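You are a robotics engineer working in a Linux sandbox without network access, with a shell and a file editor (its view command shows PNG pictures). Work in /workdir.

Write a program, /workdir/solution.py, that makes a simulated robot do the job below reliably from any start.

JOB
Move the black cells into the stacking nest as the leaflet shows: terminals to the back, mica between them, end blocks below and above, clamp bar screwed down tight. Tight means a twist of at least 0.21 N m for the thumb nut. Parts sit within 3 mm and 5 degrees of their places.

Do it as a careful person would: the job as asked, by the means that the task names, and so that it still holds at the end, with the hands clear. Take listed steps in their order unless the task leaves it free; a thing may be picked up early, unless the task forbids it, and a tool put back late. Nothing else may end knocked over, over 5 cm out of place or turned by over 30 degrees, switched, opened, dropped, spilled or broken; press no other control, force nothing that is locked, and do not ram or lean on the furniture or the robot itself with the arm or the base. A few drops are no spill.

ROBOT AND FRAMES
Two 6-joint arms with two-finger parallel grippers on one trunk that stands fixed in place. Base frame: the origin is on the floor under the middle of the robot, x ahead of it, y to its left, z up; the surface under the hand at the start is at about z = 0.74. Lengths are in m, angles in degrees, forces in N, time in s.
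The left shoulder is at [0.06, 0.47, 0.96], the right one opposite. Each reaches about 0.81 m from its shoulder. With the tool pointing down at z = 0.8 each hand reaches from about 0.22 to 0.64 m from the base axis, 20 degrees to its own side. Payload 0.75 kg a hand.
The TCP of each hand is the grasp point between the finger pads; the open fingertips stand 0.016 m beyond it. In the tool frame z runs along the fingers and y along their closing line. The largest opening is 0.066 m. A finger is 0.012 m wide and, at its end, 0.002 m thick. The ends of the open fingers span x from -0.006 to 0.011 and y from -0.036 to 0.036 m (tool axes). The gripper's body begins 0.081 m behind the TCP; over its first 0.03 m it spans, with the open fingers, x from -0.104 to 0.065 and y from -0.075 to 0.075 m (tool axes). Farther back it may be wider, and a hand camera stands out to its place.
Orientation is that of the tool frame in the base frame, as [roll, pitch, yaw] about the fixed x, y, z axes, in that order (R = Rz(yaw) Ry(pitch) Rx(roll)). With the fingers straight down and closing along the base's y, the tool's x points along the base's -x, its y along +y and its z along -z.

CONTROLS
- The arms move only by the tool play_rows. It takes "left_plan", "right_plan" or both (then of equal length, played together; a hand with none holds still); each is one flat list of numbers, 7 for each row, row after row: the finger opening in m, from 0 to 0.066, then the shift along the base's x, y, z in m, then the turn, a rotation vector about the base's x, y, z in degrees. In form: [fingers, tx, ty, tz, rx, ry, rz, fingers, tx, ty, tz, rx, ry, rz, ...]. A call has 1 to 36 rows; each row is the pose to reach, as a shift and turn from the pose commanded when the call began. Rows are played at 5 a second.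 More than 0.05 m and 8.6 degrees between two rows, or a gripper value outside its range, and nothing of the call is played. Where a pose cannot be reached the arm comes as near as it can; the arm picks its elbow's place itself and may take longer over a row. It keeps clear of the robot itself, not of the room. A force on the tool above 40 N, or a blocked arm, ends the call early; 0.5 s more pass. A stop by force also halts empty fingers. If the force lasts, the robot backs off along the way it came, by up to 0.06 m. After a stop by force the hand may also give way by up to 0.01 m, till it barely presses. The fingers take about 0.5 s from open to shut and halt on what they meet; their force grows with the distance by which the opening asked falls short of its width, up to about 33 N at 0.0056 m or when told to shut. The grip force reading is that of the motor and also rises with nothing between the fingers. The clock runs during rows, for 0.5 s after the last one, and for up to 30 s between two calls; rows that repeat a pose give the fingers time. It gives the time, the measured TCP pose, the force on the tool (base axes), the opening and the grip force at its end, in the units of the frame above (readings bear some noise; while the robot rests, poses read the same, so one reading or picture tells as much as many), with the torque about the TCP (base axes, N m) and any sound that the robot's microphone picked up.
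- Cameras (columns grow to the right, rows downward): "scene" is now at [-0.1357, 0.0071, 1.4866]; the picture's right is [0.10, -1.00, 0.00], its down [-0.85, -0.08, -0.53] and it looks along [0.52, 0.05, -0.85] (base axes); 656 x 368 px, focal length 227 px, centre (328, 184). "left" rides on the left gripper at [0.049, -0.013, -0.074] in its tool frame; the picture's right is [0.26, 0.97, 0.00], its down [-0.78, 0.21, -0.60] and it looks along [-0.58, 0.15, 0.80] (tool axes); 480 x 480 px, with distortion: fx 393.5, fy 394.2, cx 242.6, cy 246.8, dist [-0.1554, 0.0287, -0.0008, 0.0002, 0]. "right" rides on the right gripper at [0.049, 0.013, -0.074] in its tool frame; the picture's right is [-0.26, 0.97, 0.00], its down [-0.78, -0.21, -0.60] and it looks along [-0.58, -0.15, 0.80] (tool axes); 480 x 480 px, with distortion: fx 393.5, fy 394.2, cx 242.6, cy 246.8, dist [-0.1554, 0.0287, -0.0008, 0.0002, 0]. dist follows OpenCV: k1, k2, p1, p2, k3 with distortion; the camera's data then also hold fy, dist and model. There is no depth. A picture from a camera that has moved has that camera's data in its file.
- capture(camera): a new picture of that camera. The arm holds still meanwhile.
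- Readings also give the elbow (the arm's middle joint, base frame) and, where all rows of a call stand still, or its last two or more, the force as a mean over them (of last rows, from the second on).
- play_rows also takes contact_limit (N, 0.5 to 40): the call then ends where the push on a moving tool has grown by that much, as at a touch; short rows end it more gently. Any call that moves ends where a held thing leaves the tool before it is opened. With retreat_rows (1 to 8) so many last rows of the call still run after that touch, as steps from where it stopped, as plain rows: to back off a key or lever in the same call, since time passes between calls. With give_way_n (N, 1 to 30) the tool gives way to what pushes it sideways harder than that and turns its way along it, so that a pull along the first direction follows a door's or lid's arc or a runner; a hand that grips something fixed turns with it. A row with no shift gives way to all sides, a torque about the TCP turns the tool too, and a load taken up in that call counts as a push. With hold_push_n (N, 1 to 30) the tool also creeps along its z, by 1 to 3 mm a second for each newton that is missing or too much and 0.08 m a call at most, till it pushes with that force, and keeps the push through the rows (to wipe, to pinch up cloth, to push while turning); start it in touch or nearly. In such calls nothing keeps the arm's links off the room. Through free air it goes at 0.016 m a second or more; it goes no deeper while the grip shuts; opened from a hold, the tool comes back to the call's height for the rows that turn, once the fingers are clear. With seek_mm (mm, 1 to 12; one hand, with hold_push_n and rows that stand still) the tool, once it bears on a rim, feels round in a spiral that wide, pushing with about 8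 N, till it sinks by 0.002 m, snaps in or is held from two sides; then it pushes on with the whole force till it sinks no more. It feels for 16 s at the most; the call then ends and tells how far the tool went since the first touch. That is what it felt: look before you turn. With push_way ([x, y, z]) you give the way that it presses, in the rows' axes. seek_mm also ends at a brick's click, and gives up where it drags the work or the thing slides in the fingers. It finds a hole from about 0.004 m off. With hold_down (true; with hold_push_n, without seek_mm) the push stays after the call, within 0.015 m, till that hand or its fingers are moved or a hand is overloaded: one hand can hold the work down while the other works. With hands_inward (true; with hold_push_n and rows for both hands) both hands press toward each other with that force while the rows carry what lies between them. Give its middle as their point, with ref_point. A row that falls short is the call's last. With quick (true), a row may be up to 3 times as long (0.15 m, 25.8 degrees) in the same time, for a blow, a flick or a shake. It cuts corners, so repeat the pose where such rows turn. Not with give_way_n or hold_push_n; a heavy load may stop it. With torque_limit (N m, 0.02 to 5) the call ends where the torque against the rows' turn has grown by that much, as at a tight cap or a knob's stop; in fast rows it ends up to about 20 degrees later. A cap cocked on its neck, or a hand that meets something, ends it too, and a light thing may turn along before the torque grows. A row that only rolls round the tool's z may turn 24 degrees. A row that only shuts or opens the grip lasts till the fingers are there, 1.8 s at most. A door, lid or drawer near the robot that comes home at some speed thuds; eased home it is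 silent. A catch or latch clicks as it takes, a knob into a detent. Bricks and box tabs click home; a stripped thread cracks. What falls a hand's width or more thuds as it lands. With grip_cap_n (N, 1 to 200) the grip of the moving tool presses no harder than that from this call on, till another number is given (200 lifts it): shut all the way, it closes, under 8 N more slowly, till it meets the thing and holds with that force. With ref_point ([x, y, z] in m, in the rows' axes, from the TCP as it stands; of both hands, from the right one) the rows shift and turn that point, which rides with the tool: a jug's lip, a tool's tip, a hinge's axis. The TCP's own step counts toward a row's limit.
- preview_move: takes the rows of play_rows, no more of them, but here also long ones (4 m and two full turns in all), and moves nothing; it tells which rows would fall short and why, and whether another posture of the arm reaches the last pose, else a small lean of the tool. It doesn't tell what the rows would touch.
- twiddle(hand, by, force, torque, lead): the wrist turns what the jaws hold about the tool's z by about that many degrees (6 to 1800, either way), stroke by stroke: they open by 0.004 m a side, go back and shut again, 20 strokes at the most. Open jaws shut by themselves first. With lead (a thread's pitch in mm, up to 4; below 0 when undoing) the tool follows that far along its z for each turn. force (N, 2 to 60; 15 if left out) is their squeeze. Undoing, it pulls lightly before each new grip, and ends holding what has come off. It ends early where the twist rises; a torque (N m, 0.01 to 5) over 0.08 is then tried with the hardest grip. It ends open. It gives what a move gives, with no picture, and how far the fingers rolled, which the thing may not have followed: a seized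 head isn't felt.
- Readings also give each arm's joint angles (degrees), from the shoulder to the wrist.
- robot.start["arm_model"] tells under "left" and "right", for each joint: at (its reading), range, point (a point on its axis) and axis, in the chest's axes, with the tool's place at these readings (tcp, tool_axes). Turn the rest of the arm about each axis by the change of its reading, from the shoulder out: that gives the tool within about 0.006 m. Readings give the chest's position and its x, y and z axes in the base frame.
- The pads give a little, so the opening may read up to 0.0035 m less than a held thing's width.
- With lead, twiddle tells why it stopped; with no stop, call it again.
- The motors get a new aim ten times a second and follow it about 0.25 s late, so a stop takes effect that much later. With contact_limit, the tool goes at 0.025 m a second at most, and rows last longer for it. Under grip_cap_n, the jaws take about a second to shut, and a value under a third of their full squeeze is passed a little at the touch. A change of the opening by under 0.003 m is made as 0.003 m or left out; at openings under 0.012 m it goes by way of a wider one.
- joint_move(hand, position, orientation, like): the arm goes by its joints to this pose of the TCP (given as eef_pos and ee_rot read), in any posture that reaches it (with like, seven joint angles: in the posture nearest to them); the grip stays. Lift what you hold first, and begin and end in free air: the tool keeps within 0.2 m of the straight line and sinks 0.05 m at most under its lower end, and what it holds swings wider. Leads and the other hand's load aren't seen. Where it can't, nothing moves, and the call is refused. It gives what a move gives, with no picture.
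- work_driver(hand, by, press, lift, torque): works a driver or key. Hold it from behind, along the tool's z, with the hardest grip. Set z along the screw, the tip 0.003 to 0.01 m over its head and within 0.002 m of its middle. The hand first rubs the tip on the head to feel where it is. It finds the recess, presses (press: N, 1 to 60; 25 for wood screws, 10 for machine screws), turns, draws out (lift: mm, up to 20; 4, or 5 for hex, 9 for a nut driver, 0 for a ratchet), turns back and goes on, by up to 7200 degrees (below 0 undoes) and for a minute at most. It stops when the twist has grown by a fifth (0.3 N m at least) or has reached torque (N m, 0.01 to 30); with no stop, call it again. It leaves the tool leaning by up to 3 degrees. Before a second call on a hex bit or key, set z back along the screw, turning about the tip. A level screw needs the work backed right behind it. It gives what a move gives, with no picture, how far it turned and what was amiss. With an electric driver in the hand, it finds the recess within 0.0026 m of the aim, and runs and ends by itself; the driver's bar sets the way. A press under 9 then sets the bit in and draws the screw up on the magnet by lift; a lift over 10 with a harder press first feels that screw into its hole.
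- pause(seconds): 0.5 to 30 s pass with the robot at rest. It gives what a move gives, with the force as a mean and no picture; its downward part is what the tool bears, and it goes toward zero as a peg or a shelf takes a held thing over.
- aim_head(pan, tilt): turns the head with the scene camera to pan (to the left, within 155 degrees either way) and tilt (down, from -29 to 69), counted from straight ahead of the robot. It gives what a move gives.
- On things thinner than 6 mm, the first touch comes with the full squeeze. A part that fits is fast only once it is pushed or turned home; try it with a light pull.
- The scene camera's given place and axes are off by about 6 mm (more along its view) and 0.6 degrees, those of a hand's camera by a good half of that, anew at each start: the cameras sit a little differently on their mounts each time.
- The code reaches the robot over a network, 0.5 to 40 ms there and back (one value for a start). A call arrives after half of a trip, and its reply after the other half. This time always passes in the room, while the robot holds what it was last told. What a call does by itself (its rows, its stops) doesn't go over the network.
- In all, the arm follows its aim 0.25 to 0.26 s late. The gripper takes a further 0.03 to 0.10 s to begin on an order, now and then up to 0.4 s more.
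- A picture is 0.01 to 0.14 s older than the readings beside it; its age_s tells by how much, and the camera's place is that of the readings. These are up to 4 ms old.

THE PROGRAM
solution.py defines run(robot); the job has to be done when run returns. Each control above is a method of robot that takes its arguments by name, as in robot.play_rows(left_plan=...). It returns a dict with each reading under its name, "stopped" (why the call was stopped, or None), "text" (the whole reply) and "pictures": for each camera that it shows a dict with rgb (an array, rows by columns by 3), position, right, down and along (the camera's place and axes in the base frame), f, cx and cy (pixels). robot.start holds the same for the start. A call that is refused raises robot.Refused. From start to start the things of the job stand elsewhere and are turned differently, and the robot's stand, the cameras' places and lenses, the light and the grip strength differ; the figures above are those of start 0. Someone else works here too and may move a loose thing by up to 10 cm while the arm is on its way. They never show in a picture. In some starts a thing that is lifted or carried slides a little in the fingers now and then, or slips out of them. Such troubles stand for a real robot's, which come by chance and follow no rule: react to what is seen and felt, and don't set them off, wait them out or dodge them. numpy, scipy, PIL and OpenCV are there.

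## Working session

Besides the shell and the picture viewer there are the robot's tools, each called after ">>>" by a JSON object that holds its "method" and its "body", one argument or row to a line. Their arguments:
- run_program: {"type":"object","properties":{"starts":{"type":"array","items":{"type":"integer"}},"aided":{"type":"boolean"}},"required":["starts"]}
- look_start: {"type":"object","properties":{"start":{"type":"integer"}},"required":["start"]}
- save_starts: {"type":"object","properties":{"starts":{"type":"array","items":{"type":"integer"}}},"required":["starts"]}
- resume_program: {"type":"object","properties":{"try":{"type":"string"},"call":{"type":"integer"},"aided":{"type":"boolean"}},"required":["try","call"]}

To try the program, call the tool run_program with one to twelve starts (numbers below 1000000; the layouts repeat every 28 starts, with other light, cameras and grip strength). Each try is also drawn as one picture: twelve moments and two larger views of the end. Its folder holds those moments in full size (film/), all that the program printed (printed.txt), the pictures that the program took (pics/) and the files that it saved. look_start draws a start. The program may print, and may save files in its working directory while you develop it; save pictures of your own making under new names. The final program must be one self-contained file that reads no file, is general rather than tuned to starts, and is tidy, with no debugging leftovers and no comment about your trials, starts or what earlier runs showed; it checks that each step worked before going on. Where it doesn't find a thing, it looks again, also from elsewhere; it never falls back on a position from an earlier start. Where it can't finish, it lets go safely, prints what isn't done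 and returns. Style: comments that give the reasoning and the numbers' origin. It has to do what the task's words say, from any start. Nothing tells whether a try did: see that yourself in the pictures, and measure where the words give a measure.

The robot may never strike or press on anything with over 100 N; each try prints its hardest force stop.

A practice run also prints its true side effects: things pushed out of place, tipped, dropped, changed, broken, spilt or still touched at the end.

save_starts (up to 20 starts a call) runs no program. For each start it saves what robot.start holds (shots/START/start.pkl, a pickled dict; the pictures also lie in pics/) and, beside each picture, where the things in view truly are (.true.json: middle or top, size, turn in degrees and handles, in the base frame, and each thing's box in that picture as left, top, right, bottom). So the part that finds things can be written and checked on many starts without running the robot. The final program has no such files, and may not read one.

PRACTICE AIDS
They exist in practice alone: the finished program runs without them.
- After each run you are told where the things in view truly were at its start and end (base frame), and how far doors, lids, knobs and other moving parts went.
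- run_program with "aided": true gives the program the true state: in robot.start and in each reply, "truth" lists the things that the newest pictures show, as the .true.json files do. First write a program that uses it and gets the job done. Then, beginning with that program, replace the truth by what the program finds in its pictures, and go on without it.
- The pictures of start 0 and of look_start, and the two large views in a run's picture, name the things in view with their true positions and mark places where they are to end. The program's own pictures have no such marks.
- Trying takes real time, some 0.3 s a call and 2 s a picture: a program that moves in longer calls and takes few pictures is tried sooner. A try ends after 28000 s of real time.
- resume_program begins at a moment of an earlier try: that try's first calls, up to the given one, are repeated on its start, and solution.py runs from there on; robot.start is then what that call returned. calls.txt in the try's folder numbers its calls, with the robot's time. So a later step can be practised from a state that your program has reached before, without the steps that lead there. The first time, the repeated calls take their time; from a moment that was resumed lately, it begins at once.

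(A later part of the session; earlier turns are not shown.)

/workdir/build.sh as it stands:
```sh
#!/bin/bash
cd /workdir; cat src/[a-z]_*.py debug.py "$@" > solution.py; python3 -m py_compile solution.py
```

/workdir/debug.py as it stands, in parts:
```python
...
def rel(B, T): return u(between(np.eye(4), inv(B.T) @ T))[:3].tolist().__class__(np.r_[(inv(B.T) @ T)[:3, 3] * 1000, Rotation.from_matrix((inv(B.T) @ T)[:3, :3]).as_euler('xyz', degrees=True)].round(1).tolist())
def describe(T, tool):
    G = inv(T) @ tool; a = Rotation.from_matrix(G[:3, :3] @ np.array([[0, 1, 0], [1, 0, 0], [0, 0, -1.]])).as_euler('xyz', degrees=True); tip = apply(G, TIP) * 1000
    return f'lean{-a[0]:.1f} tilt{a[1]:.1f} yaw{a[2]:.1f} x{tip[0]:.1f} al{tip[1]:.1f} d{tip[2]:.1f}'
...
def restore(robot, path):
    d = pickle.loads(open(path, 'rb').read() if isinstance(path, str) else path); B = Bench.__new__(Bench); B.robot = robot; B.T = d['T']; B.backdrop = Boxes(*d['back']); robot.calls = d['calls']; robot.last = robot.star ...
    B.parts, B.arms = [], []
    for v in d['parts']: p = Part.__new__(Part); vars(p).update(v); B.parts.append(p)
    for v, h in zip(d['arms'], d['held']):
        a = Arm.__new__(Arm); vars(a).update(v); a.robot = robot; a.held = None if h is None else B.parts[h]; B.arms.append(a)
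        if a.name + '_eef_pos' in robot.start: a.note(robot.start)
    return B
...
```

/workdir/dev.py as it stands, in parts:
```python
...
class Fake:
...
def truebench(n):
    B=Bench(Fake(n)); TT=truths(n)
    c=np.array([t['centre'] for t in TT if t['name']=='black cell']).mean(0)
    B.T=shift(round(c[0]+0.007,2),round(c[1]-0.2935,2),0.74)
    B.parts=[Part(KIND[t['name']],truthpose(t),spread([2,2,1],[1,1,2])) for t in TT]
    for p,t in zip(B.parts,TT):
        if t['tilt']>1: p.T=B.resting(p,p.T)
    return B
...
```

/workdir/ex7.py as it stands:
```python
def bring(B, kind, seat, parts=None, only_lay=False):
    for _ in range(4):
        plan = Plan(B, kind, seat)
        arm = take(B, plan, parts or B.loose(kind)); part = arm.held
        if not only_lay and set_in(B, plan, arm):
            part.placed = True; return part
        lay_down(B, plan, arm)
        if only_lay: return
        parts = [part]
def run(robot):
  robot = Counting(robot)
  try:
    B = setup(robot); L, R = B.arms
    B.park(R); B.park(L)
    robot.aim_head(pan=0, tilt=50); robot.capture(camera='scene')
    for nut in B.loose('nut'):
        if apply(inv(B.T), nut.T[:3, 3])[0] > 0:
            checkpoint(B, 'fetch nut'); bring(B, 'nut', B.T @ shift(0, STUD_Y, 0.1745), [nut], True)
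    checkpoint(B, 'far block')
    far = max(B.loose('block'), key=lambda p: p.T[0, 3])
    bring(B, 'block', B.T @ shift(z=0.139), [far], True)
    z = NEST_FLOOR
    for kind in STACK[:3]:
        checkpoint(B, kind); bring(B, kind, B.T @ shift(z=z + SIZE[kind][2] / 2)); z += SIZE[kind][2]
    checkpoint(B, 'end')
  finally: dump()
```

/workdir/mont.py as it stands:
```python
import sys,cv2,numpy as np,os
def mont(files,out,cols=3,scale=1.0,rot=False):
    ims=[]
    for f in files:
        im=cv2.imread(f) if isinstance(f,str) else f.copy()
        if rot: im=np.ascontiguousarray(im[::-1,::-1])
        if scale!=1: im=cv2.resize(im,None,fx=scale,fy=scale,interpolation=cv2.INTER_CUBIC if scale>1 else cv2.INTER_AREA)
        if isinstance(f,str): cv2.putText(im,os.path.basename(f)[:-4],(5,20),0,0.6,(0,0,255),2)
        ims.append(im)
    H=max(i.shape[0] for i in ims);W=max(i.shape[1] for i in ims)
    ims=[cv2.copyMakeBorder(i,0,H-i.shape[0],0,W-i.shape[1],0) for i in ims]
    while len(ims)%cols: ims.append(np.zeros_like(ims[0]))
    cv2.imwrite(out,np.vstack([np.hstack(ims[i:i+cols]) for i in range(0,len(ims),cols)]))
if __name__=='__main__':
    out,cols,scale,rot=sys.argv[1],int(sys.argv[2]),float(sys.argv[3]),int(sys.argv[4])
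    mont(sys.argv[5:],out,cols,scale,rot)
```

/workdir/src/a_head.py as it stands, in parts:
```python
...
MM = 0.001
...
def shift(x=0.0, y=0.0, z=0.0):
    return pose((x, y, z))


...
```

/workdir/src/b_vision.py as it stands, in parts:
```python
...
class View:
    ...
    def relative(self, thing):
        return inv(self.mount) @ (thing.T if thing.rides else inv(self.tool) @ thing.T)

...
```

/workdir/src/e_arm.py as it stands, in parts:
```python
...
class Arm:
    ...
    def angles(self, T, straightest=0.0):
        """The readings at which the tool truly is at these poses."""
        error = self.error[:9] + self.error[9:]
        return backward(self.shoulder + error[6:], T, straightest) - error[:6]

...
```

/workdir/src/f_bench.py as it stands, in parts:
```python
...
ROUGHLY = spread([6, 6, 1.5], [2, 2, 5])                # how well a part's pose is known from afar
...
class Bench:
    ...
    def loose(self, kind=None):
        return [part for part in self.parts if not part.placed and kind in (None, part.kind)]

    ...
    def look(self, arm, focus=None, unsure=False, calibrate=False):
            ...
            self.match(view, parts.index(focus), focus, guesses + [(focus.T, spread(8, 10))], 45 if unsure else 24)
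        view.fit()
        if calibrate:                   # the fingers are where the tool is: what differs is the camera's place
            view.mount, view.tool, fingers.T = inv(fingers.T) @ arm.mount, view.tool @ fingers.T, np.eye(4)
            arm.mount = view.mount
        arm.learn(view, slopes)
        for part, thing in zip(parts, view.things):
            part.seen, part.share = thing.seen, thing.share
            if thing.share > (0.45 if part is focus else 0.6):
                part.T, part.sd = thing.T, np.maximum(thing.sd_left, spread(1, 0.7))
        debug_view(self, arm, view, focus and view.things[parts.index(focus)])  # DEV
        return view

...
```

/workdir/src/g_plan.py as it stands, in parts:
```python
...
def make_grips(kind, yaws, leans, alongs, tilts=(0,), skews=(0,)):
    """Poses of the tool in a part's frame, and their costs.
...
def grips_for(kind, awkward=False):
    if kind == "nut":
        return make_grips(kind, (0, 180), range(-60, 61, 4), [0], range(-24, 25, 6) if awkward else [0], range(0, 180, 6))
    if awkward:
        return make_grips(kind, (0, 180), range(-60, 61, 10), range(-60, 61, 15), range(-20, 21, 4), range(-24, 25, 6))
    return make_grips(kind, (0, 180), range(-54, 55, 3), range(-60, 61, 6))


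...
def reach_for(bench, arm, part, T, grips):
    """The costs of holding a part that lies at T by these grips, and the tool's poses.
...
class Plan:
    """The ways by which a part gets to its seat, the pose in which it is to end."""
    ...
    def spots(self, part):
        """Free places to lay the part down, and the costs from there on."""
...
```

```bash
cd /workdir; ls runs/011_start15 | head -30; cat > t3.py <<'E'
from dev import *
B=restore(Fake(15),'runs/011_start15/ck28.pkl')
far=max(B.loose('block'),key=lambda p:p.T[0,3]); print(rel(B,far.T))
P=Plan(B,'block',B.T@shift(z=0.139))
g,e=grips_for('block',True)
for arm in B.arms:
    c,t=reach_for(B,arm,far,far.T,g); print(arm.name,np.isfinite(c).sum(),arm.error)
    for i in np.argsort(c+e)[:5]:
        if np.isfinite(c[i]): print(c[i],e[i],describe(far.T,t[i]),arm.angles(t[i]))
print([(round(c,1),rel(B,T)) for c,T in P.spots(far)])
E
python3 t3.py; python3 pl2.py 15
```

```text
calls.txt
ck28.pkl
ck6.pkl
film
film.png
log.pkl
pics
printed.txt
solution.py
v000.jpg
v001.jpg
v002.jpg
v003.jpg
v004.jpg
v005.jpg
v006.jpg
[192.5, -211.3, 8.2, 3.3, 1.0, 12.3]
left 0 [-0.3  0.   0.2  0.4 -1.3 -3.1 -0.   0.   0.   0.  -0.   0.   0.1  0.1 -0.2  0.   0.  -0. ]
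right 0 [0. 0. 0. 0. 0. 0. 0. 0. 0. 0. 0. 0. 0. 0. 0. 0. 0. 0.]
[(np.float64(3.1), [-183.0, 120.0, 6.0, 0.0, 0.0, 0.0]), (np.float64(3.1), [-183.0, 120.0, 6.0, 0.0, 0.0, 180.0]), (np.float64(4.5), [-183.0, 180.0, 6.0, 0.0, 0.0, 0.0]), (np.float64(4.5), [-183.0, 180.0, 6.0, 0.0, 0.0, 180.0]), (np.float64(4.5), [-183.0, 240.0, 6.0, 0.0, 0.0, 0.0]), (np.float64(4.5), [-183.0, 240.0, 6.0, 0.0, 0.0, 180.0]), (np.float64(4.5), [-183.0, 300.0, 6.0, 0.0, 0.0, 0.0]), (np.float64(4.5), [-183.0, 300.0, 6.0, 0.0, 0.0, 180.0])]
== start 15 [0.48, 0.05]
 0 block [3.7] r at[-157 -216] lean33.0 tilt0.0 yaw180.0 x-0.0 al48.0 d-4.0 s41 -> seat c3.0 drop9 tilt16 b29
 1 cell  [0.7] l at[-97 207] lean24.0 tilt0.0 yaw0.0 x0.0 al-42.0 d-4.0 s38 -> seat c0.1 drop1 tilt0 b42
 2 mica  [1.4] r at[  52 -416] lean42.0 tilt0.0 yaw0.0 x0.0 al-54.0 d-4.0 s66 -> seat c1.0 drop12 tilt-12 b33
 3 cell  [0.5] l at[ -7 207] lean24.0 tilt0.0 yaw0.0 x-0.0 al-42.0 d-4.0 s54 -> seat c0.0 drop1 tilt0 b42
 4 mica  [2.0] r at[-152 -389] lean36.0 tilt0.0 yaw180.0 x0.0 al48.0 d-4.0 s36 -> seat c1.6 drop12 tilt12 b28
 5 cell  [0.1] l at[ 83 207] lean-9.0 tilt0.0 yaw180.0 x-0.0 al12.0 d-4.0 s60 -> seat c0.0 drop1 tilt0 b43
 6 mica  [1.2] r at[ -54 -213] lean18.0 tilt0.0 yaw180.0 x0.0 al-18.0 d-4.0 s47 -> seat c1.1 drop12 tilt16 b37
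 7 cell  [0.0] l at[-97 380] lean-12.0 tilt0.0 yaw180.0 x-0.0 al0.0 d-4.0 s32 -> seat c0.0 drop1 tilt0 b42
 8 mica  [0.7] r at[ -55 -385] lean-30.0 tilt0.0 yaw180.0 x-0.0 al-0.0 d-4.0 s51 -> seat c0.6 drop8 tilt-4 b33
 9 cell  [0.0] l at[ -7 380] lean-12.0 tilt0.0 yaw180.0 x-0.0 al0.0 d-4.0 s42 -> seat c0.0 drop1 tilt0 b40
10 mica  [0.2] r at[  30 -210] lean-36.0 tilt0.0 yaw0.0 x0.0 al6.0 d-4.0 s59 -> seat c0.0 drop6 tilt0 b32
11 cell  [0.0] l at[ 83 380] lean-12.0 tilt0.0 yaw180.0 x-0.0 al0.0 d-4.0 s57 -> seat c0.0 drop1 tilt0 b39
12 block [9.1] r at[ 186 -201] lean40.0 tilt8.0 yaw156.0 x-0.0 al-15.0 d2.0 s80 -> seat c0.0 drop1 tilt0 b59
13 bar   [0.1] l at[-108   -8] lean-12.0 tilt0.0 yaw180.0 x-0.0 al6.0 d-2.0 s54 -> seat c0.0 drop1 tilt0 b37
14 nut   [0.0] l at[-178  -59] lean-0.0 tilt0.0 yaw0.0 x0.0 al-0.0 d-2.0 s62 -> seat c0.0 drop1 tilt0 b46
15 nut   NO WAY
legs 15 time 20
```

```bash
cd /workdir; cat > t4.py <<'E'
from dev import *
for n in range(28):
    B=truebench(n); R=B.arms[1]
    for kind in ('block','mica'):
        far=max(B.loose(kind),key=lambda p:np.linalg.norm(p.T[:2,3]-R.shoulder[:2]))
        g0,e0=grips_for(kind)
        if np.isfinite(reach_for(B,R,far,shift(0.008)@far.T,g0)[0]).any(): continue
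        g,e=make_grips(kind,(0,180),range(-60,61,5),range(-66,67,6),range(-12,13,3),(-27,-22,-15,-8,0,8,15,22,27))
        line=f'{n} {kind} {rel(B,far.T)} r={np.linalg.norm(far.T[:2,3]-R.shoulder[:2]):.3f}'
        print(line)
        for d in (0,8,16,24):
            T=shift(d*MM)@far.T
            c,t=reach_for(B,R,far,T,g); i=np.argmin(c+e)
            print('    ',d,np.isfinite(c).sum(),f'{c[i]:.1f} {e[i]:.1f}',describe(T,t[i]),R.angles(t[i])[0])
E
python3 t4.py
```

```text
2 block [116.0, -210.0, 16.0, 0.0, 0.0, 12.0] r=0.619
     0 15506 0.2 1.0 lean-20.0 tilt-3.0 yaw0.0 x0.0 al-18.0 d-5.4 [21.5 76.4 29.3 20.6 69.3 92.4]
     8 12952 0.3 1.4 lean-30.0 tilt0.0 yaw-8.0 x0.0 al-12.0 d-4.0 [18.7 77.5 29.8 31.5 67.7 93.7]
     16 10371 0.9 1.5 lean-35.0 tilt0.0 yaw-8.0 x-0.0 al-18.0 d-4.0 [16.4 80.  26.8 36.8 69.2 90.1]
     24 7891 0.3 2.5 lean-35.0 tilt0.0 yaw-15.0 x0.0 al-12.0 d-4.0 [17.2 77.6 31.8 37.3 62.7 94.9]
3 block [190.0, -197.0, 6.0, 0.0, 0.0, 1.0] r=0.690
     0 640 1.1 3.8 lean45.0 tilt0.0 yaw158.0 x0.0 al-30.0 d-2.5 [ 15.4  79.7  33.   49.3  48.7 -81.3]
     8 400 1.0 4.6 lean45.0 tilt0.0 yaw153.0 x0.0 al-30.0 d-2.5 [ 16.   79.   34.6  48.8  44.3 -77.5]
     16 181 1.3 4.7 lean50.0 tilt0.0 yaw153.0 x0.0 al-36.0 d-2.2 [ 14.2  80.1  35.   57.5  43.9 -85.8]
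     24 62 1.4 5.7 lean50.0 tilt3.0 yaw153.0 x0.0 al-42.0 d-0.4 [ 13.9  80.1  34.7  57.1  42.4 -87.7]
8 block [171.0, -211.0, 11.1, -0.0, 10.9, -2.0] r=0.667
     0 2375 1.4 3.2 lean50.0 tilt0.0 yaw165.0 x-0.5 al-48.0 d-1.3 [ 10.4  80.1  32.6  53.3  61.9 -82. ]
     8 1588 1.0 3.9 lean50.0 tilt0.0 yaw158.0 x-0.5 al-30.0 d-1.7 [ 13.1  78.3  35.6  52.8  54.  -76.3]
     16 1018 1.4 4.0 lean55.0 tilt-0.0 yaw158.0 x-0.5 al-30.0 d-1.4 [ 12.   79.6  35.7  59.8  53.  -82.1]
     24 685 1.2 4.6 lean55.0 tilt0.0 yaw153.0 x-0.5 al-24.0 d-1.6 [ 13.4  78.7  37.2  59.3  47.7 -78.5]
12 block [152.0, -241.0, 13.4, 0.0, 15.5, 0.0] r=0.686
     0 1058 1.3 4.1 lean55.0 tilt0.0 yaw158.0 x-0.7 al-36.0 d-1.5 [ 18.5  78.8  36.4  58.4  52.4 -74.8]
     8 666 1.6 4.1 lean60.0 tilt-0.0 yaw158.0 x-0.8 al-36.0 d-1.2 [ 17.6  79.9  37.   65.8  51.3 -81.1]
     16 375 1.3 4.8 lean60.0 tilt0.0 yaw153.0 x-0.7 al-30.0 d-1.6 [ 19.   78.9  38.4  65.2  45.7 -77.6]
     24 174 1.6 5.0 lean60.0 tilt0.0 yaw153.0 x-0.7 al-42.0 d-1.6 [ 17.6  79.9  36.1  64.   47.4 -76.9]
13 block [165.0, -208.0, 12.1, 0.0, 12.8, 5.0] r=0.646
     0 4437 1.0 2.7 lean50.0 tilt0.0 yaw165.0 x-0.6 al-18.0 d-1.3 [ 19.1  77.8  37.   54.   60.6 -81.4]
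     8 3416 1.2 2.8 lean50.0 tilt0.0 yaw165.0 x-0.6 al-30.0 d-1.3 [ 17.7  79.2  34.1  53.2  62.6 -80.8]
     16 2474 0.8 3.7 lean50.0 tilt0.0 yaw158.0 x-0.5 al-18.0 d-1.7 [ 19.6  77.   37.9  52.9  54.9 -76. ]
     24 1910 1.1 3.8 lean50.0 tilt0.0 yaw158.0 x-0.5 al-24.0 d-1.7 [ 18.8  78.8  34.2  51.8  56.7 -74.7]
14 block [124.0, -239.0, 16.0, 0.0, 0.0, -3.0] r=0.637
     0 11329 0.9 0.6 lean-35.0 tilt0.0 yaw0.0 x-0.0 al-42.0 d-4.0 [ 6.1 80.  26.8 36.8 71.1 87.5]
     8 9237 0.4 1.6 lean-35.0 tilt0.0 yaw-8.0 x0.0 al-30.0 d-4.0 [ 7.6 77.4 32.1 37.4 63.5 93.5]
     16 7258 0.7 1.7 lean-40.0 tilt0.0 yaw-8.0 x-0.0 al-36.0 d-4.0 [ 5.5 79.7 29.8 43.  64.7 89.4]
     24 5506 0.5 2.5 lean-40.0 tilt0.0 yaw-15.0 x-0.0 al-12.0 d-4.0 [ 8.4 78.4 32.6 43.2 57.3 96. ]
15 block [186.0, -201.0, 6.0, 0.0, 0.0, 11.0] r=0.685
     0 82 1.8 6.2 lean40.0 tilt6.0 yaw153.0 x-0.0 al-18.0 d0.8 [ 17.6  79.4  30.6  40.7  48.9 -80.3]
     8 0 inf 9.2 lean-60.0 tilt-12.0 yaw-27.0 x-0.0 al-66.0 d5.4 [ 8.1 81.  39.9 75.9 50.5 58.6]
     16 0 inf 9.2 lean-60.0 tilt-12.0 yaw-27.0 x-0.0 al-66.0 d5.4 [ 8.  83.1 35.4 73.9 51.2 61.6]
     24 0 inf 9.2 lean-60.0 tilt-12.0 yaw-27.0 x-0.0 al-66.0 d5.4 [ 7.9 85.6 30.2 71.8 52.1 65. ]
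18 block [144.0, -206.0, 16.0, 0.0, 0.0, 18.0] r=0.646
     0 4423 0.5 3.5 lean-40.0 tilt0.0 yaw-22.0 x0.0 al-0.0 d-4.0 [17.3 78.6 32.1 43.4 60.7 92.2]
     8 2806 0.3 4.3 lean-40.0 tilt0.0 yaw-27.0 x0.0 al0.0 d-4.0 [17.6 77.4 34.5 43.6 56.4 95.3]
     16 1623 0.7 4.3 lean-45.0 tilt0.0 yaw-27.0 x-0.0 al0.0 d-4.0 [16.1 79.6 32.7 49.8 56.9 90.7]
     24 880 0.8 5.2 lean45.0 tilt3.0 yaw153.0 x-0.0 al0.0 d-5.4 [ 16.8  80.   31.   49.1  55.2 -89.8]
20 block [146.0, -199.0, 15.7, 4.1, 10.0, 23.0] r=0.636
     0 2046 0.6 4.4 lean45.0 tilt0.0 yaw153.0 x-0.0 al12.0 d-4.0 [ 23.8  78.6  33.5  49.6  62.5 -79.3]
     8 1236 0.9 4.5 lean50.0 tilt0.0 yaw153.0 x0.0 al18.0 d-4.0 [ 23.1  80.   33.2  55.6  61.7 -83.5]
     16 689 1.0 5.5 lean55.0 tilt3.0 yaw153.0 x0.0 al18.0 d-5.4 [ 22.1  80.1  36.2  62.6  58.8 -92.1]
     24 313 0.5 7.1 lean45.0 tilt9.0 yaw153.0 x0.0 al6.0 d-8.1 [ 23.4  78.8  33.5  48.7  56.4 -85.7]
24 block [124.0, -207.0, 16.0, 0.0, 0.0, -1.0] r=0.650
     0 6247 0.4 1.7 lean35.0 tilt0.0 yaw172.0 x0.0 al-36.0 d-4.0 [ 10.7  78.1  29.9  36.9  64.1 -84.6]
     8 5411 0.2 2.5 lean-40.0 tilt0.0 yaw-15.0 x-0.0 al-12.0 d-4.0 [11.5 76.7 36.  43.9 55.2 95.5]
     16 4410 0.4 2.6 lean-40.0 tilt0.0 yaw-15.0 x0.0 al-24.0 d-4.0 [10.2 78.4 32.6 43.2 57.4 95.9]
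     24 3227 0.8 2.9 lean45.0 tilt0.0 yaw165.0 x0.0 al-36.0 d-4.0 [  8.2  80.1  30.5  49.   58.6 -88.5]
26 block [113.0, -205.0, 16.0, 0.0, 0.0, -4.0] r=0.688
     0 2874 0.2 2.5 lean-40.0 tilt0.0 yaw-8.0 x-0.0 al-66.0 d-4.0 [16.3 76.  37.5 44.2 54.2 95.5]
     8 2486 0.5 2.5 lean-40.0 tilt0.0 yaw-8.0 x-0.0 al-66.0 d-4.0 [16.1 78.3 32.6 43.1 56.2 97.4]
     16 1899 0.5 2.9 lean50.0 tilt0.0 yaw165.0 x-0.0 al-36.0 d-4.0 [ 17.9  78.5  36.7  57.8  46.4 -88.2]
     24 1405 0.9 3.0 lean50.0 tilt0.0 yaw165.0 x-0.0 al-42.0 d-4.0 [ 17.1  80.1  33.3  56.4  48.  -86.7]
```

View /workdir/runs/011_start15/v000.jpg

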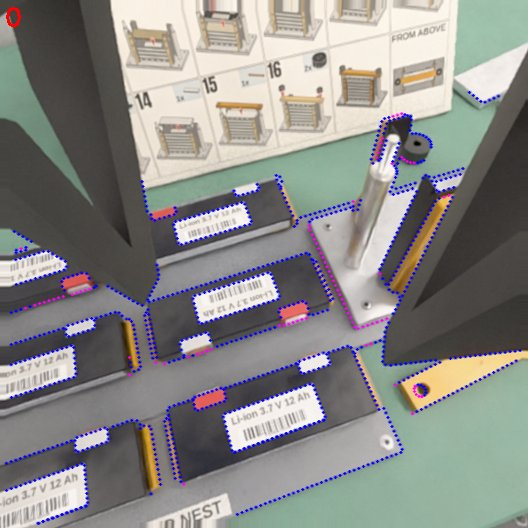

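```bash
cd /workdir; python3 - <<'E'
import re
p='src/f_bench.py'; s=open(p).read()
s=s.replace("""            if thing.share > (0.45 if part is focus else 0.6):
""","""            near = np.linalg.norm(view.relative(thing)[:3, 3]) < 0.42      # from farther off a fit is no better than ROUGHLY
            if thing.share > (0.45 if part is focus else 0.6) and (near or part is focus):
""")
open(p,'w').write(s)
p='src/g_plan.py'; s=open(p).read()
s=s.replace("range(-60, 61, 10), range(-60, 61, 15), range(-20, 21, 4), range(-24, 25, 6))","range(-60, 61, 5), range(-60, 61, 15), range(-20, 21, 5), np.linspace(-27, 27, 9))")
open(p,'w').write(s)
E
./build.sh ex7.py
```

```text
(no output)
```

>>> {"method": "run_program", "body": {
  "starts": [3,12],
  "aided": true
}}

```text
start 3: the program crashed; ended at 278 s after 192 calls; force stops 0; side effects: none; picture: runs/012_start3/film.png
truly, at the start (base frame, m): end block middle [0.318, -0.156, 0.756], turned -89.0 degrees; black cell middle [0.385, 0.257, 0.763], turned -90.0 degrees; mica strip middle [0.322, -0.334, 0.751], turned -99.0 degrees; black cell middle [0.471, 0.257, 0.763], turned 90.0 degrees; mica strip middle [0.416, -0.162, 0.751], turned -95.0 degrees; black cell middle [0.565, 0.257, 0.763], turned -90.0 degrees; mica strip middle [0.415, -0.334, 0.751], turned -93.0 degrees; black cell middle [0.385, 0.43, 0.763], turned -90.0 degrees; mica strip middle [0.549, -0.163, 0.751], turned -88.0 degrees; black cell middle [0.475, 0.43, 0.763], turned -90.0 degrees; mica strip middle [0.512, -0.339, 0.751], turned -92.0 degrees; black cell middle [0.561, 0.43, 0.763], turned 90.0 degrees; end block middle [0.67, -0.147, 0.746], turned -89.0 degrees; clamp bar middle [0.373, 0.05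, 0.746], turned -90.0 degrees; thumb nut middle [0.581, 0.103, 0.749], turned -37.0 degrees; thumb nut middle [0.296, 0.029, 0.749], turned -49.0 degrees
truly, at the end (base frame, m): end block middle [0.318, -0.156, 0.756], turned -89.0 degrees; black cell middle [0.481, 0.051, 0.781], turned -90.0 degrees; mica strip middle [0.322, -0.334, 0.751], turned -99.0 degrees; black cell middle [0.471, 0.257, 0.763], turned 90.0 degrees; mica strip middle [0.416, -0.162, 0.751], turned -95.0 degrees; black cell middle [0.565, 0.257, 0.763], turned -90.0 degrees; mica strip middle [0.415, -0.334, 0.751], turned -93.0 degrees; black cell middle [0.385, 0.43, 0.763], turned -90.0 degrees; mica strip middle [0.549, -0.163, 0.751], turned -88.0 degrees; black cell middle [0.475, 0.43, 0.763], turned -90.0 degrees; mica strip middle [0.54, -0.339, 0.751], turned -90.0 degrees; black cell middle [0.561, 0.43, 0.763], turned 90.0 degrees; end block middle [0.479, 0.051, 0.768], turned -90.0 degrees; clamp bar middle [0.373, 0.05, 0.746], turned -90.0 degrees; thumb nut middle [0.296, 0.111, 0.749], turned -76.0 degrees; thumb nut middle [0.296, 0.029, 0.749], turned -49.0 degrees
1 -0.1  0. ]
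    take mica right lean33.0 tilt0.0 yaw180.0 x-0.0 al48.0 d-4.0 off [ 2.2  0.3 19.8  0.1  0.1  0.2]
    at grip [ 0.9 -1.2  1.9  0.4  0.4 -0.5] touch False F[-5.6, -1.9, 8.3] T[0.1, 0.36, 0.12] 
    opening 0.0511 12.1
  look47 c171 right fix 251/316 d=[ 0.1  0.3  0.3  0.  -0.   0.1] | 103/104 d=[ 0.2 -3.1  0.8  0.8  0.1  1.1]
    held lean33.3 tilt0.1 yaw-179.3 x-0.1 al43.7 d-3.3 at [32.6, -391.3, 46.1, -0.2, 0.1, -3.2] 0.0511
    to seat [inf] [0.0, 0.0, 49.5, 0.0, 0.0, 0.0]
    lay mica [60.0, -385.0, 11.5, 0.0, 0.0, 0.0] [5.3]
  look48 c173 right fix 294/355 d=[ 0.7  0.2  0.5 -0.1  0.   0. ] | 109/110 d=[ 0.1  0.  -0.1 -0.1 -0.   0.1]
    held lean33.3 tilt0.1 yaw-179.2 x-0.1 al43.8 d-3.3 at [56.3, -386.4, 38.7, -0.3, 0.7, 0.1] 0.0511
  look49 c177 right fix 323/363 d=[-0.1 -0.8 -0.  -0.1  0.   0. ] | 103/105 d=[-1.2 -0.1  0.7 -0.4 -0.   0.3]
    held lean33.3 tilt0.6 yaw-179.2 x-0.2 al42.5 d-3.4 at [58.7, -384.3, 23.1, 0.1, 0.6, -0.1] 0.0511
    laid [61.5, -389.3, 12.4, -0.0, -0.2, -0.3] F[-1.9, -0.9, 3.7] T[-0.07, 0.11, 0.08] 
  look50 c181 right fix 373/474 d=[-0.4  0.2 -0.2  0.1  0.1 -0.1] | 135/135 d=[-1.4 -1.3  1.2 -0.2 -0.5 -0. ]
    rests [60.1, -390.6, 12.7, -0.2, -0.5, -0.3] 0.96
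  look51 c185 right fix 356/496 d=[ 0.2  0.5 -0.1  0.1  0.  -0. ] | 111/111 d=[ 0.  -0.1  0.9 -0.   0.   0.1]
    take mica right lean42.0 tilt0.0 yaw180.0 x0.0 al54.0 d-4.0 off [ 1.   0.8 29.2  0.2  0.6  0. ]
  look52 c189 right fix 344/487 d=[ 0.2 -0.1 -0.1  0.  -0.  -0. ] | 117/117 d=[-0.   0.2 -0.2 -0.  -0.1 -0.1]
    take mica right lean42.0 tilt0.0 yaw180.0 x-0.0 al54.0 d-4.0 off [ 0.4  0.2 19.6  0.3  0.   0.2]
    at grip [ 1.   0.7  5.8  0.5  0.1 -0.3] touch False F[-12.7, -5.7, 22.8] T[-0.08, 0.45, 0.0] 
Traceback (most recent call last):
  File "solution.py", line 1477, in run
    checkpoint(B, kind); bring(B, kind, B.T @ shift(z=z + SIZE[kind][2] / 2)); z += SIZE[kind][2]
                         ~~~~~^^^^^^^^^^^^^^^^^^^^^^^^^^^^^^^^^^^^^^^^^^^^^^^
  File "solution.py", line 1457, in bring
    arm = take(B, plan, parts or B.loose(kind)); part = arm.held
  File "solution.py", line 1279, in take
    raise Trouble(f"the fingers didn't get down beside the {part.kind}")
<run_path>.Trouble: the fingers didn't get down beside the mica

start 12: the program crashed; ended at 95 s after 58 calls; force stops 0; side effects: st end1 is still touched; picture: runs/012_start12/film.png
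truly, at the start (base frame, m): end block middle [0.34, -0.06, 0.756], turned -90.0 degrees; black cell middle [0.385, 0.357, 0.763], turned -90.0 degrees; mica strip middle [0.334, -0.235, 0.751], turned -89.0 degrees; black cell middle [0.471, 0.357, 0.763], turned 90.0 degrees; mica strip middle [0.425, -0.06, 0.751], turned -91.0 degrees; black cell middle [0.565, 0.357, 0.763], turned -90.0 degrees; mica strip middle [0.418, -0.243, 0.751], turned -90.0 degrees; black cell middle [0.385, 0.53, 0.763], turned -90.0 degrees; mica strip middle [0.549, -0.06, 0.751], turned -95.0 degrees; black cell middle [0.475, 0.53, 0.763], turned -90.0 degrees; mica strip middle [0.502, -0.228, 0.751], turned -91.0 degrees; black cell middle [0.561, 0.53, 0.763], turned 90.0 degrees; end block middle [0.632, -0.091, 0.754], turned -90.0 degrees; clamp bar middle [0.335, 0.142, 0.746], turned -91.0 degrees; thumb nut middle [0.599, 0.113, 0.749], turned 3.0 degrees; thumb nut middle [0.589, 0.171, 0.749], turned 5.0 degrees
truly, at the end (base frame, m): end block middle [0.34, -0.06, 0.756], turned -90.0 degrees; black cell middle [0.385, 0.357, 0.763], turned -90.0 degrees; mica strip middle [0.334, -0.235, 0.751], turned -89.0 degrees; black cell middle [0.471, 0.357, 0.763], turned 90.0 degrees; mica strip middle [0.425, -0.06, 0.751], turned -91.0 degrees; black cell middle [0.565, 0.357, 0.763], turned -90.0 degrees; mica strip middle [0.418, -0.243, 0.751], turned -90.0 degrees; black cell middle [0.385, 0.53, 0.763], turned -90.0 degrees; mica strip middle [0.549, -0.06, 0.751], turned -95.0 degrees; black cell middle [0.475, 0.53, 0.763], turned -90.0 degrees; mica strip middle [0.502, -0.228, 0.751], turned -91.0 degrees; black cell middle [0.561, 0.53, 0.763], turned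 90.0 degrees; end block middle [0.623, -0.087, 0.764], turned -111.0 degrees; clamp bar middle [0.335, 0.142, 0.746], turned -91.0 degrees; thumb nut middle [0.371, 0.097, 0.749], turned 4.0 degrees; thumb nut middle [0.296, 0.091, 0.749], turned -87.0 degrees
0.3  0.1 -0.   0.   0. ] | 65/73 d=[ 0.1 -0.1  0.   0.3  0.2 -0.4]
    take nut left lean-8.0 tilt0.0 yaw114.0 x0.0 al0.0 d-2.0 off [ 0.   2.1 20.5  0.3  0.3  0.7]
    at grip [-0.5 -0.2 -1.3 -0.4  0.2  0. ] touch False F[-6.2, 2.2, 1.6] T[0.01, 0.01, 0.03] 
    opening 0.0284 32.7
  look9 c38 left fix 198/245 d=[ 0.3 -0.2  0.  -0.  -0.   0. ] | 52/53 d=[-0.1  0.3  0.3  0.1 -1.6  0.2]
    held lean-9.9 tilt-0.5 yaw114.2 x-0.4 al-0.2 d-3.0 at [107.0, 21.0, 38.4, 0.8, -2.6, 93.0] 0.0284
    lay nut [-183.0, -60.0, 9.0, 0.0, 0.0, 0.0] [3.1]
  look10 c40 left fix 79/79 d=[ 1.5  1.1 -1.3  0.2 -0.2 -0.2] | 52/54 d=[-0.   0.  -0.  -0.2 -0.3  0. ]
    held lean-10.2 tilt-0.3 yaw114.2 x-0.4 al-0.2 d-3.0 at [-182.2, -58.7, 37.6, 0.4, -0.3, -0.3] 0.0284
    laid [-182.3, -60.0, 9.6, 0.3, -0.1, 0.1] F[-0.5, 0.4, 0.7] T[0.09, 0.1, -0.03] 
  look11 c44 left fix 56/66 d=[ 0.1  0.3  0.1  0.1  0.1 -0.1] | 65/67 d=[-0.7  0.3 -0.3  0.4 -0.3 -0.1]
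    rests [-183.0, -59.6, 8.7, 0.4, -0.3, -0.0] 0.9
CHECKPOINT far block call 45 t=70.7,5.9 cpu=5
  look12 c48 right fix 573/716 d=[ 4.9 -8.8 -0.4 -4.5  0.6  2.2]
  look13 c50 right fix 39/39 d=[ 1.6 -3.8  4.3 -0.  -0.9 -0.6] | 41/41 d=[-0.2  2.6  0.2  0.1  1.5 -0.3]
    take block right lean50.0 tilt5.0 yaw153.0 x-0.5 al0.0 d-4.5 off [ 3.7 16.2 38.2  2.1  1.6  1.2]
  look14 c52 right fix 36/46 d=[ 0.3 -1.1 -0.2  0.1  0.1 -0. ] | 40/40 d=[ 0.2 -0.1  0.1  0.2  0.1 -0.2]
    take block right lean50.0 tilt5.0 yaw153.0 x-0.6 al0.0 d-4.5 off [ 0.7  0.  18.5  0.2  0.4  0.1]
    at grip [ 2.7 -0.7  2.8  0.3 -1.4  0.3] touch True F[7.3, 2.6, 6.0] T[-0.08, -0.29, 0.08] 
    opening 0.0533 32.1
  look15 c58 right fix 15/43 d=[-0.  -0.1 -0.7 -0.   0.1  0.1] | 0/33 d=[ 0.8  0.8  0.1  0.2 -0.2 -0.3]
    held lean50.8 tilt5.5 yaw152.7 x2.2 al-4.1 d-1.3 at [140.8, -238.8, 21.9, -0.8, 19.6, -0.4] 0.0533
Traceback (most recent call last):
  File "solution.py", line 1474, in run
    bring(B, 'block', B.T @ shift(z=0.139), [far], True)
    ~~~~~^^^^^^^^^^^^^^^^^^^^^^^^^^^^^^^^^^^^^^^^^^^^^^^
  File "solution.py", line 1460, in bring
    lay_down(B, plan, arm)
    ~~~~~~~~^^^^^^^^^^^^^^
  File "solution.py", line 1317, in lay_down
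    raise Trouble(f"no place to lay the {part.kind} down")
<run_path>.Trouble: no place to lay the block down
```

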